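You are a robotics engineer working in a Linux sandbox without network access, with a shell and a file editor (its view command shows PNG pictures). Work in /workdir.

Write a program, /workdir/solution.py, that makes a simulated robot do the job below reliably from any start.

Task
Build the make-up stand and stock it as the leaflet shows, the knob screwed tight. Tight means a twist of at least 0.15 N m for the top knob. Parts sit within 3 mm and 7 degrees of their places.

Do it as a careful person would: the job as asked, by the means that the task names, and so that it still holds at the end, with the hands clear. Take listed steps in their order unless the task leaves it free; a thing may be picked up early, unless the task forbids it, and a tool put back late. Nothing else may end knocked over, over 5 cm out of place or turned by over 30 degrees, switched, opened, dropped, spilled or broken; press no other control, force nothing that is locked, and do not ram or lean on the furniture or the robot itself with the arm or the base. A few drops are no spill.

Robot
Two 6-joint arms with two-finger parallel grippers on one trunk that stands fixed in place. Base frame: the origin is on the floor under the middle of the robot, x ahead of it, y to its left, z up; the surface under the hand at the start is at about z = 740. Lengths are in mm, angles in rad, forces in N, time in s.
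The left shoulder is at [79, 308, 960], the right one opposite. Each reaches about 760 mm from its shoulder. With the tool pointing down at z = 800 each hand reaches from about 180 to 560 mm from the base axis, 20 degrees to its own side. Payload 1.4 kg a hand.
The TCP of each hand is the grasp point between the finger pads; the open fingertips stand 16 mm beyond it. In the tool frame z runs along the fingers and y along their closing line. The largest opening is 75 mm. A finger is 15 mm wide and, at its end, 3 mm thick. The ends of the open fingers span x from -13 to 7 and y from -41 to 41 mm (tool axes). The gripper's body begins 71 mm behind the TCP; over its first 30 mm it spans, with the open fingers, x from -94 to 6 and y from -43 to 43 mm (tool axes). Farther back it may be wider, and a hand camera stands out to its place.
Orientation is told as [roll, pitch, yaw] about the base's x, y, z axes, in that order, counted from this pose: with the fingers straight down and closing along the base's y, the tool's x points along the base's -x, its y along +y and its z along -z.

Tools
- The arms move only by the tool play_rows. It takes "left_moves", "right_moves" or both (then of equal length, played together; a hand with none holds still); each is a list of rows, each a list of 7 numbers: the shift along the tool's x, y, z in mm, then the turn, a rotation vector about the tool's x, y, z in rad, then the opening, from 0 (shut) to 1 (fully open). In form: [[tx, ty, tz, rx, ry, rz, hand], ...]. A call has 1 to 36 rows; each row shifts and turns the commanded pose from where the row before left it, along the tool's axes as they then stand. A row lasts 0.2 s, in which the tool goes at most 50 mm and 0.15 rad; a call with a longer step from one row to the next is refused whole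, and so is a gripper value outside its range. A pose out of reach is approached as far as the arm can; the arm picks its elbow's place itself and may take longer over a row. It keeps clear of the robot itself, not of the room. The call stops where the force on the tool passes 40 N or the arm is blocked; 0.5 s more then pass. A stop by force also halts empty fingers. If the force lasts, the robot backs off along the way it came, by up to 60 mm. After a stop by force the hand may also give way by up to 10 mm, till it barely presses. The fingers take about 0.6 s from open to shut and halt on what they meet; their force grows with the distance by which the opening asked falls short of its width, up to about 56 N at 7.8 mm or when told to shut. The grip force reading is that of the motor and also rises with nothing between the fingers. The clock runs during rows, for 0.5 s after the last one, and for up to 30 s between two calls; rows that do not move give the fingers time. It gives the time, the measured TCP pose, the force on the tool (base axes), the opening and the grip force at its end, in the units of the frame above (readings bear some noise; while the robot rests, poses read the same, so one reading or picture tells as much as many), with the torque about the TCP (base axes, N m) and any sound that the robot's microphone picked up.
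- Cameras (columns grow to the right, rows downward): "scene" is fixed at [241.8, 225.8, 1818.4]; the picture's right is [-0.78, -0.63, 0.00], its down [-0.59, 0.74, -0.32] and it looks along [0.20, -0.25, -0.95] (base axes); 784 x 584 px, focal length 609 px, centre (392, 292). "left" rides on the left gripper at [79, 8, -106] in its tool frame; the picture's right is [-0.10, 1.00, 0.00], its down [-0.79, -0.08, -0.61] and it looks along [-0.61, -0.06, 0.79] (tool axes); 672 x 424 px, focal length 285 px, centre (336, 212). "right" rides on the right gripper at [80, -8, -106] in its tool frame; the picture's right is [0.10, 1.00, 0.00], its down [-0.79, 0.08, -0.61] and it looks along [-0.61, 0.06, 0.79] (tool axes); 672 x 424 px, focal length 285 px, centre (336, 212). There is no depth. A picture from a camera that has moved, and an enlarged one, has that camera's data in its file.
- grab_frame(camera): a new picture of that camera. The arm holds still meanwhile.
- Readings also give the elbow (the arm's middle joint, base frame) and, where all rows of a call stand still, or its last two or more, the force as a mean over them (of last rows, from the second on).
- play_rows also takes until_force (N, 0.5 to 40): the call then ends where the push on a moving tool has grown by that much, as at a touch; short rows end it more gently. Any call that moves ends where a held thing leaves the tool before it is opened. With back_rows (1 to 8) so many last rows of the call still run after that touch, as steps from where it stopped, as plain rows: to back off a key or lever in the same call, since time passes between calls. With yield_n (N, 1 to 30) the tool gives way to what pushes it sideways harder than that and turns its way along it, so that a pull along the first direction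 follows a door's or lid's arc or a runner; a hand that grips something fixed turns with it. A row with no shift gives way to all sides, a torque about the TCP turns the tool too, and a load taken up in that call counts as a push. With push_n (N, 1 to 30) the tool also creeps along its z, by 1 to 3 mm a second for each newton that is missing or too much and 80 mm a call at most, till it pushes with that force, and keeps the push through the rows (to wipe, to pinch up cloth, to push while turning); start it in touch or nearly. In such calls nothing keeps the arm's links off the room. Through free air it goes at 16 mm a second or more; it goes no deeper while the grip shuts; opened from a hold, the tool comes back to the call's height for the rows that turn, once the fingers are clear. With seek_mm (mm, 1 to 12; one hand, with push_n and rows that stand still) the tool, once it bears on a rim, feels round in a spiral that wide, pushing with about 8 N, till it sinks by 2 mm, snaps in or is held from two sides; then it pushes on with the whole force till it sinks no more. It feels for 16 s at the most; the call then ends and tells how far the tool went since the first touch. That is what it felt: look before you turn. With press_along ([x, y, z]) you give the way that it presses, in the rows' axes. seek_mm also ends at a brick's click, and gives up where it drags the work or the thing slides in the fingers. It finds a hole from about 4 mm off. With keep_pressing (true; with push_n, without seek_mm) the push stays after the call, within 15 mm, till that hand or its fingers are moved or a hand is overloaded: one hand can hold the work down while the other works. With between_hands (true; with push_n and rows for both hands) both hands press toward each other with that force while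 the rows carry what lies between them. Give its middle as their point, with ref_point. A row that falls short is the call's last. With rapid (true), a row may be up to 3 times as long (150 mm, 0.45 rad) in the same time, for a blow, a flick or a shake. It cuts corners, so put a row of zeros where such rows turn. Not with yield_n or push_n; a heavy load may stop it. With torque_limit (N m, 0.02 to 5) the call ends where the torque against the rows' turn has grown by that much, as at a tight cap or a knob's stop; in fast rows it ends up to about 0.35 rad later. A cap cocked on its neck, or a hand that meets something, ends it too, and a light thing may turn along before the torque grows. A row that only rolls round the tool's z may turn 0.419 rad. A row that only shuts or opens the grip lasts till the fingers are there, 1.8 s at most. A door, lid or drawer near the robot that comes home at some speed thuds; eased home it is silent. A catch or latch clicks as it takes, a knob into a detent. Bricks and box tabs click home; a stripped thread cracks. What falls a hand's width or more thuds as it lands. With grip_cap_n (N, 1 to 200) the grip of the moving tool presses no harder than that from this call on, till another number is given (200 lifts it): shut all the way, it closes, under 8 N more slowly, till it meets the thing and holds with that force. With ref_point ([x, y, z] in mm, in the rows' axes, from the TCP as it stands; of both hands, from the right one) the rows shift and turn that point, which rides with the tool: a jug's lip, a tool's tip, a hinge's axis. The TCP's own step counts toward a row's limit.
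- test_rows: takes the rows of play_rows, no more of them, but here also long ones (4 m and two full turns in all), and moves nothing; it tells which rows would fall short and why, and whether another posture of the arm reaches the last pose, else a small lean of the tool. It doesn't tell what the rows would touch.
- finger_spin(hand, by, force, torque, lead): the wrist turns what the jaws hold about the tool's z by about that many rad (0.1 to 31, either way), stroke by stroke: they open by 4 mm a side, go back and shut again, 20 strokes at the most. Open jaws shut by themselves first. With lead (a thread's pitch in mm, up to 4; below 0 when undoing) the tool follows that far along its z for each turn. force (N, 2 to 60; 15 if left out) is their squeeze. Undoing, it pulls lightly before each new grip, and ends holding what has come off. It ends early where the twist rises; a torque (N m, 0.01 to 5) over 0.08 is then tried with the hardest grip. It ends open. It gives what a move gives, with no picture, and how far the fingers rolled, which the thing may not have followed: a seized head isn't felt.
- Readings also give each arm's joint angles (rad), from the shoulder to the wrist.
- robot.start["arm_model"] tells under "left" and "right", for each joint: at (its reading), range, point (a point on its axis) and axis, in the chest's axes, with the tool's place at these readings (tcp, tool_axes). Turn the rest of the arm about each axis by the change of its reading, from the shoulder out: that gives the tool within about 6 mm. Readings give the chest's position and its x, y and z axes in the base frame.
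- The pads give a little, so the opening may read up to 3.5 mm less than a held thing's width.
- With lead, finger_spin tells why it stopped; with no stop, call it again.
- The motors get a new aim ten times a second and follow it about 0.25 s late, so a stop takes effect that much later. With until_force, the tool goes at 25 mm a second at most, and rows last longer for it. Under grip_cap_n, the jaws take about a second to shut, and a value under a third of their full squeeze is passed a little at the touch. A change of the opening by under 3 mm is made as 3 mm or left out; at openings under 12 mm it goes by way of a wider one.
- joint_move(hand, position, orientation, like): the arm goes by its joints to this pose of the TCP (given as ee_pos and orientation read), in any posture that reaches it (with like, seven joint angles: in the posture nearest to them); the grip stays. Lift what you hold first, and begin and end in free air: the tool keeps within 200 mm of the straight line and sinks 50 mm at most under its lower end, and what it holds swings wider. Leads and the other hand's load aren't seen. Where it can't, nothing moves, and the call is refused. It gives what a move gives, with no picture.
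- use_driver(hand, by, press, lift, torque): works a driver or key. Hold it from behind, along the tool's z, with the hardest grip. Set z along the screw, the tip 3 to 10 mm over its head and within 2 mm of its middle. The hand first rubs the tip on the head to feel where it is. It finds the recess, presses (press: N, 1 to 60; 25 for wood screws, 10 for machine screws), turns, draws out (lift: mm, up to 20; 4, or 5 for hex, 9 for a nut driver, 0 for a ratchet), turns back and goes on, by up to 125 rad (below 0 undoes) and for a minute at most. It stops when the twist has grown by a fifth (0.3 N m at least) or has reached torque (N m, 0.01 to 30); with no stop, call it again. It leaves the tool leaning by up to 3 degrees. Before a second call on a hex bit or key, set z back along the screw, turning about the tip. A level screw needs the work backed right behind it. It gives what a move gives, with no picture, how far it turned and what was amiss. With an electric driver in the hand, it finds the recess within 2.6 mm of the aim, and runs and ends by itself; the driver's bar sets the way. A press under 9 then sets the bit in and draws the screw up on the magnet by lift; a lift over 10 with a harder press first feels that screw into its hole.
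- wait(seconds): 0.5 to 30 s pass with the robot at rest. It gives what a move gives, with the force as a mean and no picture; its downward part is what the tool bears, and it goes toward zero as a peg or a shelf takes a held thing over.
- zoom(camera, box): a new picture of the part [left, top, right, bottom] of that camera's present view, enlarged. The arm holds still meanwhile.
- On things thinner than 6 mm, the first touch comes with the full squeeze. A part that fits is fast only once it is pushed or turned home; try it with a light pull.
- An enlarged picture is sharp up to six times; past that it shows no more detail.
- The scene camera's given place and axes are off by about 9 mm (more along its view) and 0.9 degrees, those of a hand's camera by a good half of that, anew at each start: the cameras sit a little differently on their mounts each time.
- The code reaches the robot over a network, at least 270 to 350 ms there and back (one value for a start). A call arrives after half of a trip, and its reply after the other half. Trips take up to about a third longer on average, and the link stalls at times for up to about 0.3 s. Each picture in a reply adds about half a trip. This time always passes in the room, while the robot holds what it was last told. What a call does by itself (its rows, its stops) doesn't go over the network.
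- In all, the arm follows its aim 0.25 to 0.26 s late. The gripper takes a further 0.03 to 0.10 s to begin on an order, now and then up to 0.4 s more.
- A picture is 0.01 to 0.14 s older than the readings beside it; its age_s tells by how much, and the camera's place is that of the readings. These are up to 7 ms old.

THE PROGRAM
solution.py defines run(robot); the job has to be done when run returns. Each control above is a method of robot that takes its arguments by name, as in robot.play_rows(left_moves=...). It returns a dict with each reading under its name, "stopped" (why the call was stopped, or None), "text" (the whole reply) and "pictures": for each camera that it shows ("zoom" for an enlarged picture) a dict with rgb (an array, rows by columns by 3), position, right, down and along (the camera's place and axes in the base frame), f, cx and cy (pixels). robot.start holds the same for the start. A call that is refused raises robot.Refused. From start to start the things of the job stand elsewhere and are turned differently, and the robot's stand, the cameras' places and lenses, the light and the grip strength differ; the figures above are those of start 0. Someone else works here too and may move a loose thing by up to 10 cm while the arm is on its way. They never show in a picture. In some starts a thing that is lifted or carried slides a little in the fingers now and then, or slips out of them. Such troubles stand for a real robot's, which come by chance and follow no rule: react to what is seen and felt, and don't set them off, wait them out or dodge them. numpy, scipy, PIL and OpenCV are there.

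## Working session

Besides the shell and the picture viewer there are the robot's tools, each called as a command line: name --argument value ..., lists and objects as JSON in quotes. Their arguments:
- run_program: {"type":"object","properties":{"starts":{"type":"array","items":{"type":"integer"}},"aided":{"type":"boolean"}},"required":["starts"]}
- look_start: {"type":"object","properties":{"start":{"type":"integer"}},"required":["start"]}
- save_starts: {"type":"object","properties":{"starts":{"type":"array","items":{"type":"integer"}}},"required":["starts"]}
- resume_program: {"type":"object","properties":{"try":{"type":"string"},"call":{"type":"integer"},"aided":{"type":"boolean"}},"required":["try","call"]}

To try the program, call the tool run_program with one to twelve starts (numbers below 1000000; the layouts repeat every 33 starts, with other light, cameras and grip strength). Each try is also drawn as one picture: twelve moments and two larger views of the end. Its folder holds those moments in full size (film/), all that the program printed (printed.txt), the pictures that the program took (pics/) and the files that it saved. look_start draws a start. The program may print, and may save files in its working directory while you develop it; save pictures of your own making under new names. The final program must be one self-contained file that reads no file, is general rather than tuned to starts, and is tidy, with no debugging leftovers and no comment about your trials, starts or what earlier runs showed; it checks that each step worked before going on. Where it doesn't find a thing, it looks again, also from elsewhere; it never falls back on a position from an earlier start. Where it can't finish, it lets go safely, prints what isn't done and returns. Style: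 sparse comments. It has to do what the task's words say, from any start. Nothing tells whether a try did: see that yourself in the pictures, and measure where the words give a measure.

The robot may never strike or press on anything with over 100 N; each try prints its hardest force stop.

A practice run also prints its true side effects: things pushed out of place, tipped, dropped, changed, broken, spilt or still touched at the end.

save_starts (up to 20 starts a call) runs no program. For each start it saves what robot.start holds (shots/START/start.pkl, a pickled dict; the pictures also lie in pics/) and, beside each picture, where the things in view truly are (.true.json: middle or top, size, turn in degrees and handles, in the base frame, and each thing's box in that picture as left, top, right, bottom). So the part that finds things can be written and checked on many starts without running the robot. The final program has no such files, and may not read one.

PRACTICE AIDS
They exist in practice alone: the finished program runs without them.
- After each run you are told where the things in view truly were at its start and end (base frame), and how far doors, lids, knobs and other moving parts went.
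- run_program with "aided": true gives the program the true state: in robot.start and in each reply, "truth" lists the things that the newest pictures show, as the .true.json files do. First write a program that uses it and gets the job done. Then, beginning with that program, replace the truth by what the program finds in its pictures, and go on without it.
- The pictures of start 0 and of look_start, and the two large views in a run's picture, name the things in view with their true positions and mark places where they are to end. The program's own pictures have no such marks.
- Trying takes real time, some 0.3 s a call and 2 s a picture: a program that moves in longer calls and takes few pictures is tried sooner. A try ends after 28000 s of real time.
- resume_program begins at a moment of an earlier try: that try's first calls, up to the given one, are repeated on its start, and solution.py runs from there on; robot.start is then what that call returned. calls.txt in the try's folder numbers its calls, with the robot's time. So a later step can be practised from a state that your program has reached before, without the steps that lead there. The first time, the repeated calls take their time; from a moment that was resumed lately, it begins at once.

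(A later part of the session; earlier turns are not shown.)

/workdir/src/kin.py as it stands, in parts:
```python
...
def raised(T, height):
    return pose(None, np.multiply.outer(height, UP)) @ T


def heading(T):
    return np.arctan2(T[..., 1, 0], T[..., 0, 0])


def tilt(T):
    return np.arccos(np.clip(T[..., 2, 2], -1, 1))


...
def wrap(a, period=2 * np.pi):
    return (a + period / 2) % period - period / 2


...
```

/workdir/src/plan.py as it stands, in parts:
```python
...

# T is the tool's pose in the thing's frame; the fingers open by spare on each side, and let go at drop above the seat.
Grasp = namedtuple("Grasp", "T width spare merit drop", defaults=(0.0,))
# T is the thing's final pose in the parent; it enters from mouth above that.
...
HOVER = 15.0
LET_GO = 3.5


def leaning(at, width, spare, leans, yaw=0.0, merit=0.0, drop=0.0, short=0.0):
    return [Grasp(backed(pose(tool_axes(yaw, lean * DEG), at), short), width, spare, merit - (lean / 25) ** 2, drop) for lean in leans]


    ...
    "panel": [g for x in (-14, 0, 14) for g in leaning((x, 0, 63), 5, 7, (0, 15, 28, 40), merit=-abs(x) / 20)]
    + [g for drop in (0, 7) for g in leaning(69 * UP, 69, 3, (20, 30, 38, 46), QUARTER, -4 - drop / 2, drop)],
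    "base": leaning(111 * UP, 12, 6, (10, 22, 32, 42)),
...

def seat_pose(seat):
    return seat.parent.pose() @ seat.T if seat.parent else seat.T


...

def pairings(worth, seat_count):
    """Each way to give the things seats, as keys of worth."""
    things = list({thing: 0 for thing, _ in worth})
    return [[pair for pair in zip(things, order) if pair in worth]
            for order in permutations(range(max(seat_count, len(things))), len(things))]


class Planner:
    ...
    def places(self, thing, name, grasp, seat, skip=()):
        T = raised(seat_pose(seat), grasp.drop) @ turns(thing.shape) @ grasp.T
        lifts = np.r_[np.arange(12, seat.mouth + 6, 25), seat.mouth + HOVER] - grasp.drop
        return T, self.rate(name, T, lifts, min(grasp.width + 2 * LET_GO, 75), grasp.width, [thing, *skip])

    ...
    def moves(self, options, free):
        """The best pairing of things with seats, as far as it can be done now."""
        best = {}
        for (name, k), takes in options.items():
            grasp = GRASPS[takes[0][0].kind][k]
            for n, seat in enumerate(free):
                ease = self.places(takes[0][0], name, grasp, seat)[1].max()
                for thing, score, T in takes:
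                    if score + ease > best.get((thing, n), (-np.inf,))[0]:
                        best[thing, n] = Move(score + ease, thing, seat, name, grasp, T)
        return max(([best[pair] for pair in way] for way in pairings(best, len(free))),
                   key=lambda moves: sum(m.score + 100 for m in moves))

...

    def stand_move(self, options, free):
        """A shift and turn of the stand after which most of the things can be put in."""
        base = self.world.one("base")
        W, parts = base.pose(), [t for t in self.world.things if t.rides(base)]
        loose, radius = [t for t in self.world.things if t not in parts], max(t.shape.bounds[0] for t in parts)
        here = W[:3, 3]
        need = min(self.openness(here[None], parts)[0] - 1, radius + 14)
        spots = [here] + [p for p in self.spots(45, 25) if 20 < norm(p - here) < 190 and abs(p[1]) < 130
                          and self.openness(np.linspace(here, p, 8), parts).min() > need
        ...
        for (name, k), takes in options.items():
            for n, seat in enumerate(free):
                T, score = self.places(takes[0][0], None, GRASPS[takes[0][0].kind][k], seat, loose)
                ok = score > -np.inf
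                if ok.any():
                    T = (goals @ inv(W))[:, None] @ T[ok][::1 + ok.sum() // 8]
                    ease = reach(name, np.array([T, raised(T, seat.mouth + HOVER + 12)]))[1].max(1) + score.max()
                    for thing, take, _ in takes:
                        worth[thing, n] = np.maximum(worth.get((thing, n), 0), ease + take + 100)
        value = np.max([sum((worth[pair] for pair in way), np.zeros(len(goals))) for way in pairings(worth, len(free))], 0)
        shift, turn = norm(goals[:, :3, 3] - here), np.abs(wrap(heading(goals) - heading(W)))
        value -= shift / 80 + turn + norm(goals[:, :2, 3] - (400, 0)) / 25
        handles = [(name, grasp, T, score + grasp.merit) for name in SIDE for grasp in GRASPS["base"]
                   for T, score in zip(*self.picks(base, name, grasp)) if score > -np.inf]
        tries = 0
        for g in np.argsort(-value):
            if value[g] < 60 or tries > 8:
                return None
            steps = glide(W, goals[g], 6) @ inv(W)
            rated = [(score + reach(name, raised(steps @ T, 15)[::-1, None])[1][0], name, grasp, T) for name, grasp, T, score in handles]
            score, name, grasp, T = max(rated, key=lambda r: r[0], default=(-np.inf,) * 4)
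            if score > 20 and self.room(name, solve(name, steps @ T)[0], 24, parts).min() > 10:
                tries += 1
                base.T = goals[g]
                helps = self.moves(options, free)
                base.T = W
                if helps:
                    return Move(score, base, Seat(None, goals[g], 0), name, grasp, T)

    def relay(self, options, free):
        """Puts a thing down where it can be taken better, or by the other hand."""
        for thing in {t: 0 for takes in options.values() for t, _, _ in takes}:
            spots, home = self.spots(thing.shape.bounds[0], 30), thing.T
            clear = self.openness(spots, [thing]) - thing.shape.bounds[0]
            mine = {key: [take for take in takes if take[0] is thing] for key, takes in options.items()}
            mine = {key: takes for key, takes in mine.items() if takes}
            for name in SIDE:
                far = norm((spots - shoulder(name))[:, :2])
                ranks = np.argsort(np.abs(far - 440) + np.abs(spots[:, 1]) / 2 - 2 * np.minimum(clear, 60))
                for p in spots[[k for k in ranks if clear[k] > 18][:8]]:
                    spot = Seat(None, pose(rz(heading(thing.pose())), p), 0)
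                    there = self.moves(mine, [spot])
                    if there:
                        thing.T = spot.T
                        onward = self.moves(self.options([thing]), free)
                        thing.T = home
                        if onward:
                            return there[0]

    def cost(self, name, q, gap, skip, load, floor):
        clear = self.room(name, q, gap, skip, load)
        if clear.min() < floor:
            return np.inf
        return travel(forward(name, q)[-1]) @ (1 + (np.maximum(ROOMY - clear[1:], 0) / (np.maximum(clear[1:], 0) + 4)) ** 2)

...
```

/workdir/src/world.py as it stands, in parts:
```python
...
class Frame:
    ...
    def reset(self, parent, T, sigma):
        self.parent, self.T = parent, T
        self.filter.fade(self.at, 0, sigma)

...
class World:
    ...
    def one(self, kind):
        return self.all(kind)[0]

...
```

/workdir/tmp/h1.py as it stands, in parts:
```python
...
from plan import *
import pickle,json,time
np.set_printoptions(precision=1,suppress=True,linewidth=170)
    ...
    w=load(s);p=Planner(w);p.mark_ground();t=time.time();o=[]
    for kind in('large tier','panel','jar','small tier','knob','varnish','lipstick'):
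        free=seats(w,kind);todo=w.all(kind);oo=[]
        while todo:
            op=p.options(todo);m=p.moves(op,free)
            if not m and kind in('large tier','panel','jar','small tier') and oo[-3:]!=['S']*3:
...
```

```bash
cd /workdir && python3 - <<'E'
s=open('src/plan.py').read()
s=s.replace("min(grasp.width + 2 * LET_GO, 75)","grasp.width + grasp.spare").replace("LET_GO = 3.5\n","EASY = 24.0\n")
s=s.replace("key=lambda moves: sum(m.score + 100 for m in moves))","key=lambda moves: sum(worth_of(m.score) for m in moves))")
s=s.replace("np.maximum(worth.get((thing, n), 0), ease + take + 100)","np.maximum(worth.get((thing, n), 0), worth_of(ease + take))")
s=s.replace('''def pairings(''','''def worth_of(score):
    return score + np.where(score > EASY, 100, 50)


def pairings(''')
s=s.replace("if value[g] < 60 or tries > 8:","if value[g] < 30 or tries > 8:")
s=s.replace('''    def stand_move(self, options, free):''','''    def stand_move(self, options, free, least):''').replace('''                if helps:
''','''                if any(m.score > least for m in helps):
''')
s=s.replace('''    def relay(self, options, free):''','''    def relay(self, options, free, least):''').replace('''                        if onward:
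''','''                        if onward and onward[0].score > least:
''')
s=s.replace('''    + [g for drop in (0, 7) for g in leaning(69 * UP, 69, 3, (20, 30, 38, 46), QUARTER, -4 - drop / 2, drop)],''','''    + [g for z, short in ((68, 0), (65, 6)) for g in leaning(z * UP, 69, 3, (20, 30, 38, 46), QUARTER, -3, short)],''')
s=s.replace("merit=0.0, drop=0.0, short=0.0","merit=0.0, short=0.0").replace("merit - (lean / 25) ** 2, drop)","merit - (lean / 25) ** 2)")
s=s.replace('''open by spare on each side, and let go at drop above the seat.
Grasp = namedtuple("Grasp", "T width spare merit drop", defaults=(0.0,))''','''open by spare on each side, and by half of it to let go.
Grasp = namedtuple("Grasp", "T width spare merit")''').replace("raised(seat_pose(seat), grasp.drop)","seat_pose(seat)").replace("seat.mouth + HOVER] - grasp.drop","seat.mouth + HOVER]")
s=s.replace('''    def cost(''','''    def next_move(self, things, free):
        """The move to make next: into a seat if that is easy, else one that makes it so."""
        options = self.options(things)
        moves = self.moves(options, free)
        easy = [m for m in moves if m.score > EASY]
        if easy:
            return min(easy, key=lambda m: m.score)
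        best = max(moves, key=lambda m: m.score, default=None)
        least = best.score + 4 if best else -np.inf
        stand_free = self.world.one("small tier").seat is None
        return (stand_free and self.stand_move(options, free, least)
                or things[0].kind != "panel" and self.relay(options, free, least) or best)

    def cost(''')
open('src/plan.py','w').write(s)
s=open('tmp/h1.py').read()
a=s.index("            op=p.options")
s=s[:a]+'''            m=p.next_move(todo,free) if len(oo)<12 else None
            if m and m.seat.parent is None:
                W=m.thing.T;m.thing.T=m.seat.T
                oo.append(f"S[{m.hand[0]}{(m.seat.T-W)[:2,3].round()}{np.degrees(wrap(heading(m.seat.T)-heading(W))):.0f}]" if m.thing.kind=='base' else f"R[{m.hand[0]}{np.degrees(np.pi-tilt(m.grasp.T)):.0f}]");continue
            if m:
                th,seat=m.thing,m.seat
                oo.append(f"{m.hand[0]}{np.degrees(np.pi-tilt(m.grasp.T)):.0f}{'e' if m.grasp.width>60 else ''}:{m.score:.0f}")
            else:
                th,seat=todo[0],free[0];oo.append('X' if p.options([th]) else 'P')
            th.reset(seat.parent,seat.T,np.zeros(6));th.seat=seat;todo.remove(th);free=[f for f in free if f is not seat]
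        o.append(' '.join(oo))
    print(s,'%.0fs'%(time.time()-t),' | '.join(o))
'''
s=s.replace("for kind in('large tier','panel','jar','small tier','knob','varnish','lipstick'):","for kind in('large tier','panel','jar','small tier','knob','varnish','lipstick')[:int(os.environ.get('K',7))]:").replace("import pickle,","import os,pickle,")
open('tmp/h1.py','w').write(s)
E
cd tmp && export K=5 OMP_NUM_THREADS=1 OPENBLAS_NUM_THREADS=1 && (python3 h1.py 0 1 2 3 4 5 6 8 14 > o1.txt 2>&1 & python3 h1.py 9 10 11 13 15 17 18 19 > o2.txt 2>&1; wait; cat o1.txt o2.txt)
```

```text
0 11s l15:35 | l40:26 l28:32 l28:32 l28:34 | l42:32 r42:33 S[r[-21.  26.]90] l0:30 l42:33 | r25:33 | r25:35
1 6s l15:35 | l28:34 l28:34 l28:34 l28:35 | l0:29 r42:32 l49:33 S[r[-102.  -42.]60] l0:32 | r25:33 | r15:36
2 9s r40:34 | l40:30 l28:33 S[r[-19. 138.]0] l28:32 l28:33 | l49:28 r49:32 l42:33 S[l[-25.   0.]-60] r49:32 | r25:34 | r49:30
3 7s l25:34 | l28:32 l28:35 S[l[0. 0.]-90] l28:33 X | r49:30 l49:33 S[r[-78.  20.]90] l0:30 l49:33 | r25:33 | r34:34
4 8s r33:34 | l28:32 S[r[-33.  73.]45] l15:33 X X | l49:30 r42:32 l49:33 S[l[-75.  50.]45] l0:32 | r35:33 | P
5 6s l25:35 | l28:33 l28:34 l28:35 X | l0:31 l42:32 S[l[0. 0.]90] l49:33 S[l[0. 0.]60] l42:31 | r48:26 | l49:32
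6 11s l15:35 | l15:33 l15:34 l15:35 l15:36 | l0:32 r49:32 l49:33 S[l[0. 0.]-60] r49:32 | r35:34 | r42:34
8 8s l15:36 | l15:34 l15:34 l0:35 l15:35 | r0:29 l42:31 l0:31 r42:33 | r25:33 | r42:34
14 10s l15:35 | l28:34 l15:34 l15:34 l15:35 | l0:29 l49:32 r42:33 S[l[0. 0.]-60] r42:30 | r35:34 | r34:35
9 10s l25:35 | l28:30 l28:31 l15:33 l15:35 | l42:31 r49:32 S[r[-26.  52.]90] l0:29 l42:33 | r35:32 | r25:35
10 5s l15:35 | l28:34 l15:34 X X | r49:28 l42:31 l49:32 S[l[-58. -64.]15] l0:32 | r25:34 | r49:32
11 8s l25:35 | l28:30 l28:31 l15:34 l15:35 | r0:31 l42:32 r42:33 S[r[-40.  58.]45] l49:31 | r15:35 | r15:36
13 7s l15:35 | l15:34 l15:35 l15:36 l15:36 | r0:31 l42:31 l0:32 l0:32 | r15:34 | r15:36
15 10s l15:35 | l28:34 l15:35 l15:36 X | l0:31 l0:32 l42:33 S[l[-40.   7.]-60] l0:32 | R[r40] r35:29 | r34:35
17 12s l25:35 | l28:32 l28:33 l15:33 l15:35 | l49:31 r0:31 r49:32 R[r25] S[r[-16.  39.]60] l42:32 | r15:34 | r34:35
18 9s l25:35 | l28:31 l28:32 l28:35 X | r49:31 l42:32 S[l[0. 0.]-90] r49:30 S[l[0. 0.]-90] l49:29 | r48:25 | r42:33
19 8s l25:35 | l28:33 l15:33 l15:34 l15:35 | l0:27 l42:32 r49:33 S[l[-22. -21.]-90] l49:29 | r35:33 | r25:34
```

```bash
cd /workdir; ls -la src tmp runs; wc -l src/*.py
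```

```text
runs:
total 60
drwxr-xr-x 15 agent agent 4096 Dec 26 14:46 .
drwxr-xr-x  8 agent agent 4096 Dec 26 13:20 ..
drwxr-xr-x  4 agent agent 4096 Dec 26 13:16 002_start0
drwxr-xr-x  4 agent agent 4096 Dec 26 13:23 003_start0
drwxr-xr-x  4 agent agent 4096 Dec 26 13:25 004_start0
drwxr-xr-x  4 agent agent 4096 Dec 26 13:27 005_start0
drwxr-xr-x  4 agent agent 4096 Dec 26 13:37 006_start0
drwxr-xr-x  4 agent agent 4096 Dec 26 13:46 007_start0
drwxr-xr-x  4 agent agent 4096 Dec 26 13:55 008_start0
drwxr-xr-x  4 agent agent 4096 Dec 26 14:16 009_start0
drwxr-xr-x  4 agent agent 4096 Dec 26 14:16 009_start17
drwxr-xr-x  6 agent agent 4096 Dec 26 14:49 010_start1
drwxr-xr-x  6 agent agent 4096 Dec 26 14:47 010_start12
drwxr-xr-x  6 agent agent 4096 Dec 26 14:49 010_start14
drwxr-xr-x  6 agent agent 4096 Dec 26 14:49 010_start19

src:
total 104
drwxr-xr-x 3 agent agent  4096 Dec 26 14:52 .
drwxr-xr-x 8 agent agent  4096 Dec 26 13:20 ..
drwxr-xr-x 2 agent agent  4096 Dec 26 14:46 __pycache__
-rw-r--r-- 1 agent agent  3300 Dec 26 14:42 arm.py
-rw-r--r-- 1 agent agent  2085 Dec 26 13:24 dev.py
-rw-r--r-- 1 agent agent   618 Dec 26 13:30 draw.py
-rw-r--r-- 1 agent agent  3515 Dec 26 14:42 job.py
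-rw-r--r-- 1 agent agent  4171 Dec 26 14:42 kin.py
-rw-r--r-- 1 agent agent 15514 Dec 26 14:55 plan.py
-rw-r--r-- 1 agent agent  3871 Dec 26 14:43 rig.py
-rw-r--r-- 1 agent agent  6734 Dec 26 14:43 shapes.py
-rw-r--r-- 1 agent agent 19465 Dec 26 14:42 vis.py
-rw-r--r-- 1 agent agent 15843 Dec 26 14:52 world.py
-rw-r--r-- 1 agent agent  1690 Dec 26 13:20 x1.py

tmp:
total 237624
drwxr-xr-x 3 agent agent      4096 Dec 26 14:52 .
drwxr-xr-x 8 agent agent      4096 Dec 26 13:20 ..
-rw-r--r-- 1 agent agent   1705132 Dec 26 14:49 a.png
-rw-r--r-- 1 agent agent   4180943 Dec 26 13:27 b.png
-rw-r--r-- 1 agent agent      1294 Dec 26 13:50 b1.py
-rw-r--r-- 1 agent agent      1082 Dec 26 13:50 bases.pkl
-rw-r--r-- 1 agent agent      1796 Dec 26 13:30 c1.py
-rw-r--r-- 1 agent agent      3220 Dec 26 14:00 c10.py
-rw-r--r-- 1 agent agent       542 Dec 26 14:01 c11.py
-rw-r--r-- 1 agent agent      1398 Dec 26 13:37 c2.py
-rw-r--r-- 1 agent agent      1740 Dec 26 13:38 c3.py
-rw-r--r-- 1 agent agent       392 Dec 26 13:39 c4.py
-rw-r--r-- 1 agent agent      1778 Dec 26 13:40 c5.py
-rw-r--r-- 1 agent agent       871 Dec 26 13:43 c6.py
-rw-r--r-- 1 agent agent       526 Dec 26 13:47 c7.py
-rw-r--r-- 1 agent agent      3036 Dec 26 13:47 c8.py
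-rw-r--r-- 1 agent agent       409 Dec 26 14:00 c9.py
-rw-r--r-- 1 agent agent      2039 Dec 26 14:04 d1.py
-rw-r--r-- 1 agent agent      3777 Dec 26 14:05 d2.py
-rw-r--r-- 1 agent agent      2059 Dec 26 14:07 d3.py
-rw-r--r-- 1 agent agent      1254 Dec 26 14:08 e1.py
-rw-r--r-- 1 agent agent      1517 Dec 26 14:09 e2.py
-rw-r--r-- 1 agent agent       696 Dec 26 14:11 e3.py
-rw-r--r-- 1 agent agent       322 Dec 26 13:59 f1.py
-rw-r--r-- 1 agent agent      1330 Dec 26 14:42 fake.py
drwxr-xr-x 4 agent agent      4096 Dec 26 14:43 fk
-rw-r--r-- 1 agent agent       689 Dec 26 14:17 g1.py
-rw-r--r-- 1 agent agent      1287 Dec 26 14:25 g2.py
-rw-r--r-- 1 agent agent      1791 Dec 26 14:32 g3.py
-rw-r--r-- 1 agent agent 227987630 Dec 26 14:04 groups.pkl
-rw-r--r-- 1 agent agent      1581 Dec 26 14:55 h1.py
-rw-r--r-- 1 agent agent      1034 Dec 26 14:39 h2.py
-rw-r--r-- 1 agent agent      3802 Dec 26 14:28 lay0.pkl
-rw-r--r-- 1 agent agent      3802 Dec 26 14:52 lay1.pkl
-rw-r--r-- 1 agent agent      3802 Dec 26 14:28 lay10.pkl
-rw-r--r-- 1 agent agent      3802 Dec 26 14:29 lay11.pkl
-rw-r--r-- 1 agent agent      3633 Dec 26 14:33 lay12.pkl
-rw-r--r-- 1 agent agent      3802 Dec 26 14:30 lay13.pkl
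-rw-r--r-- 1 agent agent      3802 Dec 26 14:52 lay14.pkl
-rw-r--r-- 1 agent agent      3802 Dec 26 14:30 lay15.pkl
-rw-r--r-- 1 agent agent      3463 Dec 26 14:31 lay16.pkl
-rw-r--r-- 1 agent agent      3802 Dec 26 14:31 lay17.pkl
-rw-r--r-- 1 agent agent      3802 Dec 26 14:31 lay18.pkl
-rw-r--r-- 1 agent agent      3802 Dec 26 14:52 lay19.pkl
-rw-r--r-- 1 agent agent      3802 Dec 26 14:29 lay2.pkl
-rw-r--r-- 1 agent agent      3802 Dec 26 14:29 lay3.pkl
-rw-r--r-- 1 agent agent      3802 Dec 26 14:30 lay4.pkl
-rw-r--r-- 1 agent agent      3802 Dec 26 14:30 lay5.pkl
-rw-r--r-- 1 agent agent      3802 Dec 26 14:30 lay6.pkl
-rw-r--r-- 1 agent agent      3638 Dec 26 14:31 lay7.pkl
-rw-r--r-- 1 agent agent      3802 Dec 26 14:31 lay8.pkl
-rw-r--r-- 1 agent agent      3802 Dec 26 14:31 lay9.pkl
-rw-r--r-- 1 agent agent   2793251 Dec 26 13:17 m0.png
-rw-r--r-- 1 agent agent   2751876 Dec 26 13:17 m1.png
-rw-r--r-- 1 agent agent   2715499 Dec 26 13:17 m2.png
-rw-r--r-- 1 agent agent    885824 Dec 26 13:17 m3.png
-rw-r--r-- 1 agent agent       611 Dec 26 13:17 mont.py
-rw-r--r-- 1 agent agent       979 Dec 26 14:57 o1.txt
-rw-r--r-- 1 agent agent       853 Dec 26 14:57 o2.txt
-rw-r--r-- 1 agent agent     68134 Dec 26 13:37 obs006.pkl
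-rw-r--r-- 1 agent agent      3585 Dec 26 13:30 shapecal.py
-rw-r--r-- 1 agent agent      2584 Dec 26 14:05 shapes2.py
   76 src/arm.py
   36 src/dev.py
   13 src/draw.py
   80 src/job.py
  145 src/kin.py
  299 src/plan.py
   68 src/rig.py
  194 src/shapes.py
  401 src/vis.py
  352 src/world.py
   35 src/x1.py
 1699 total
```

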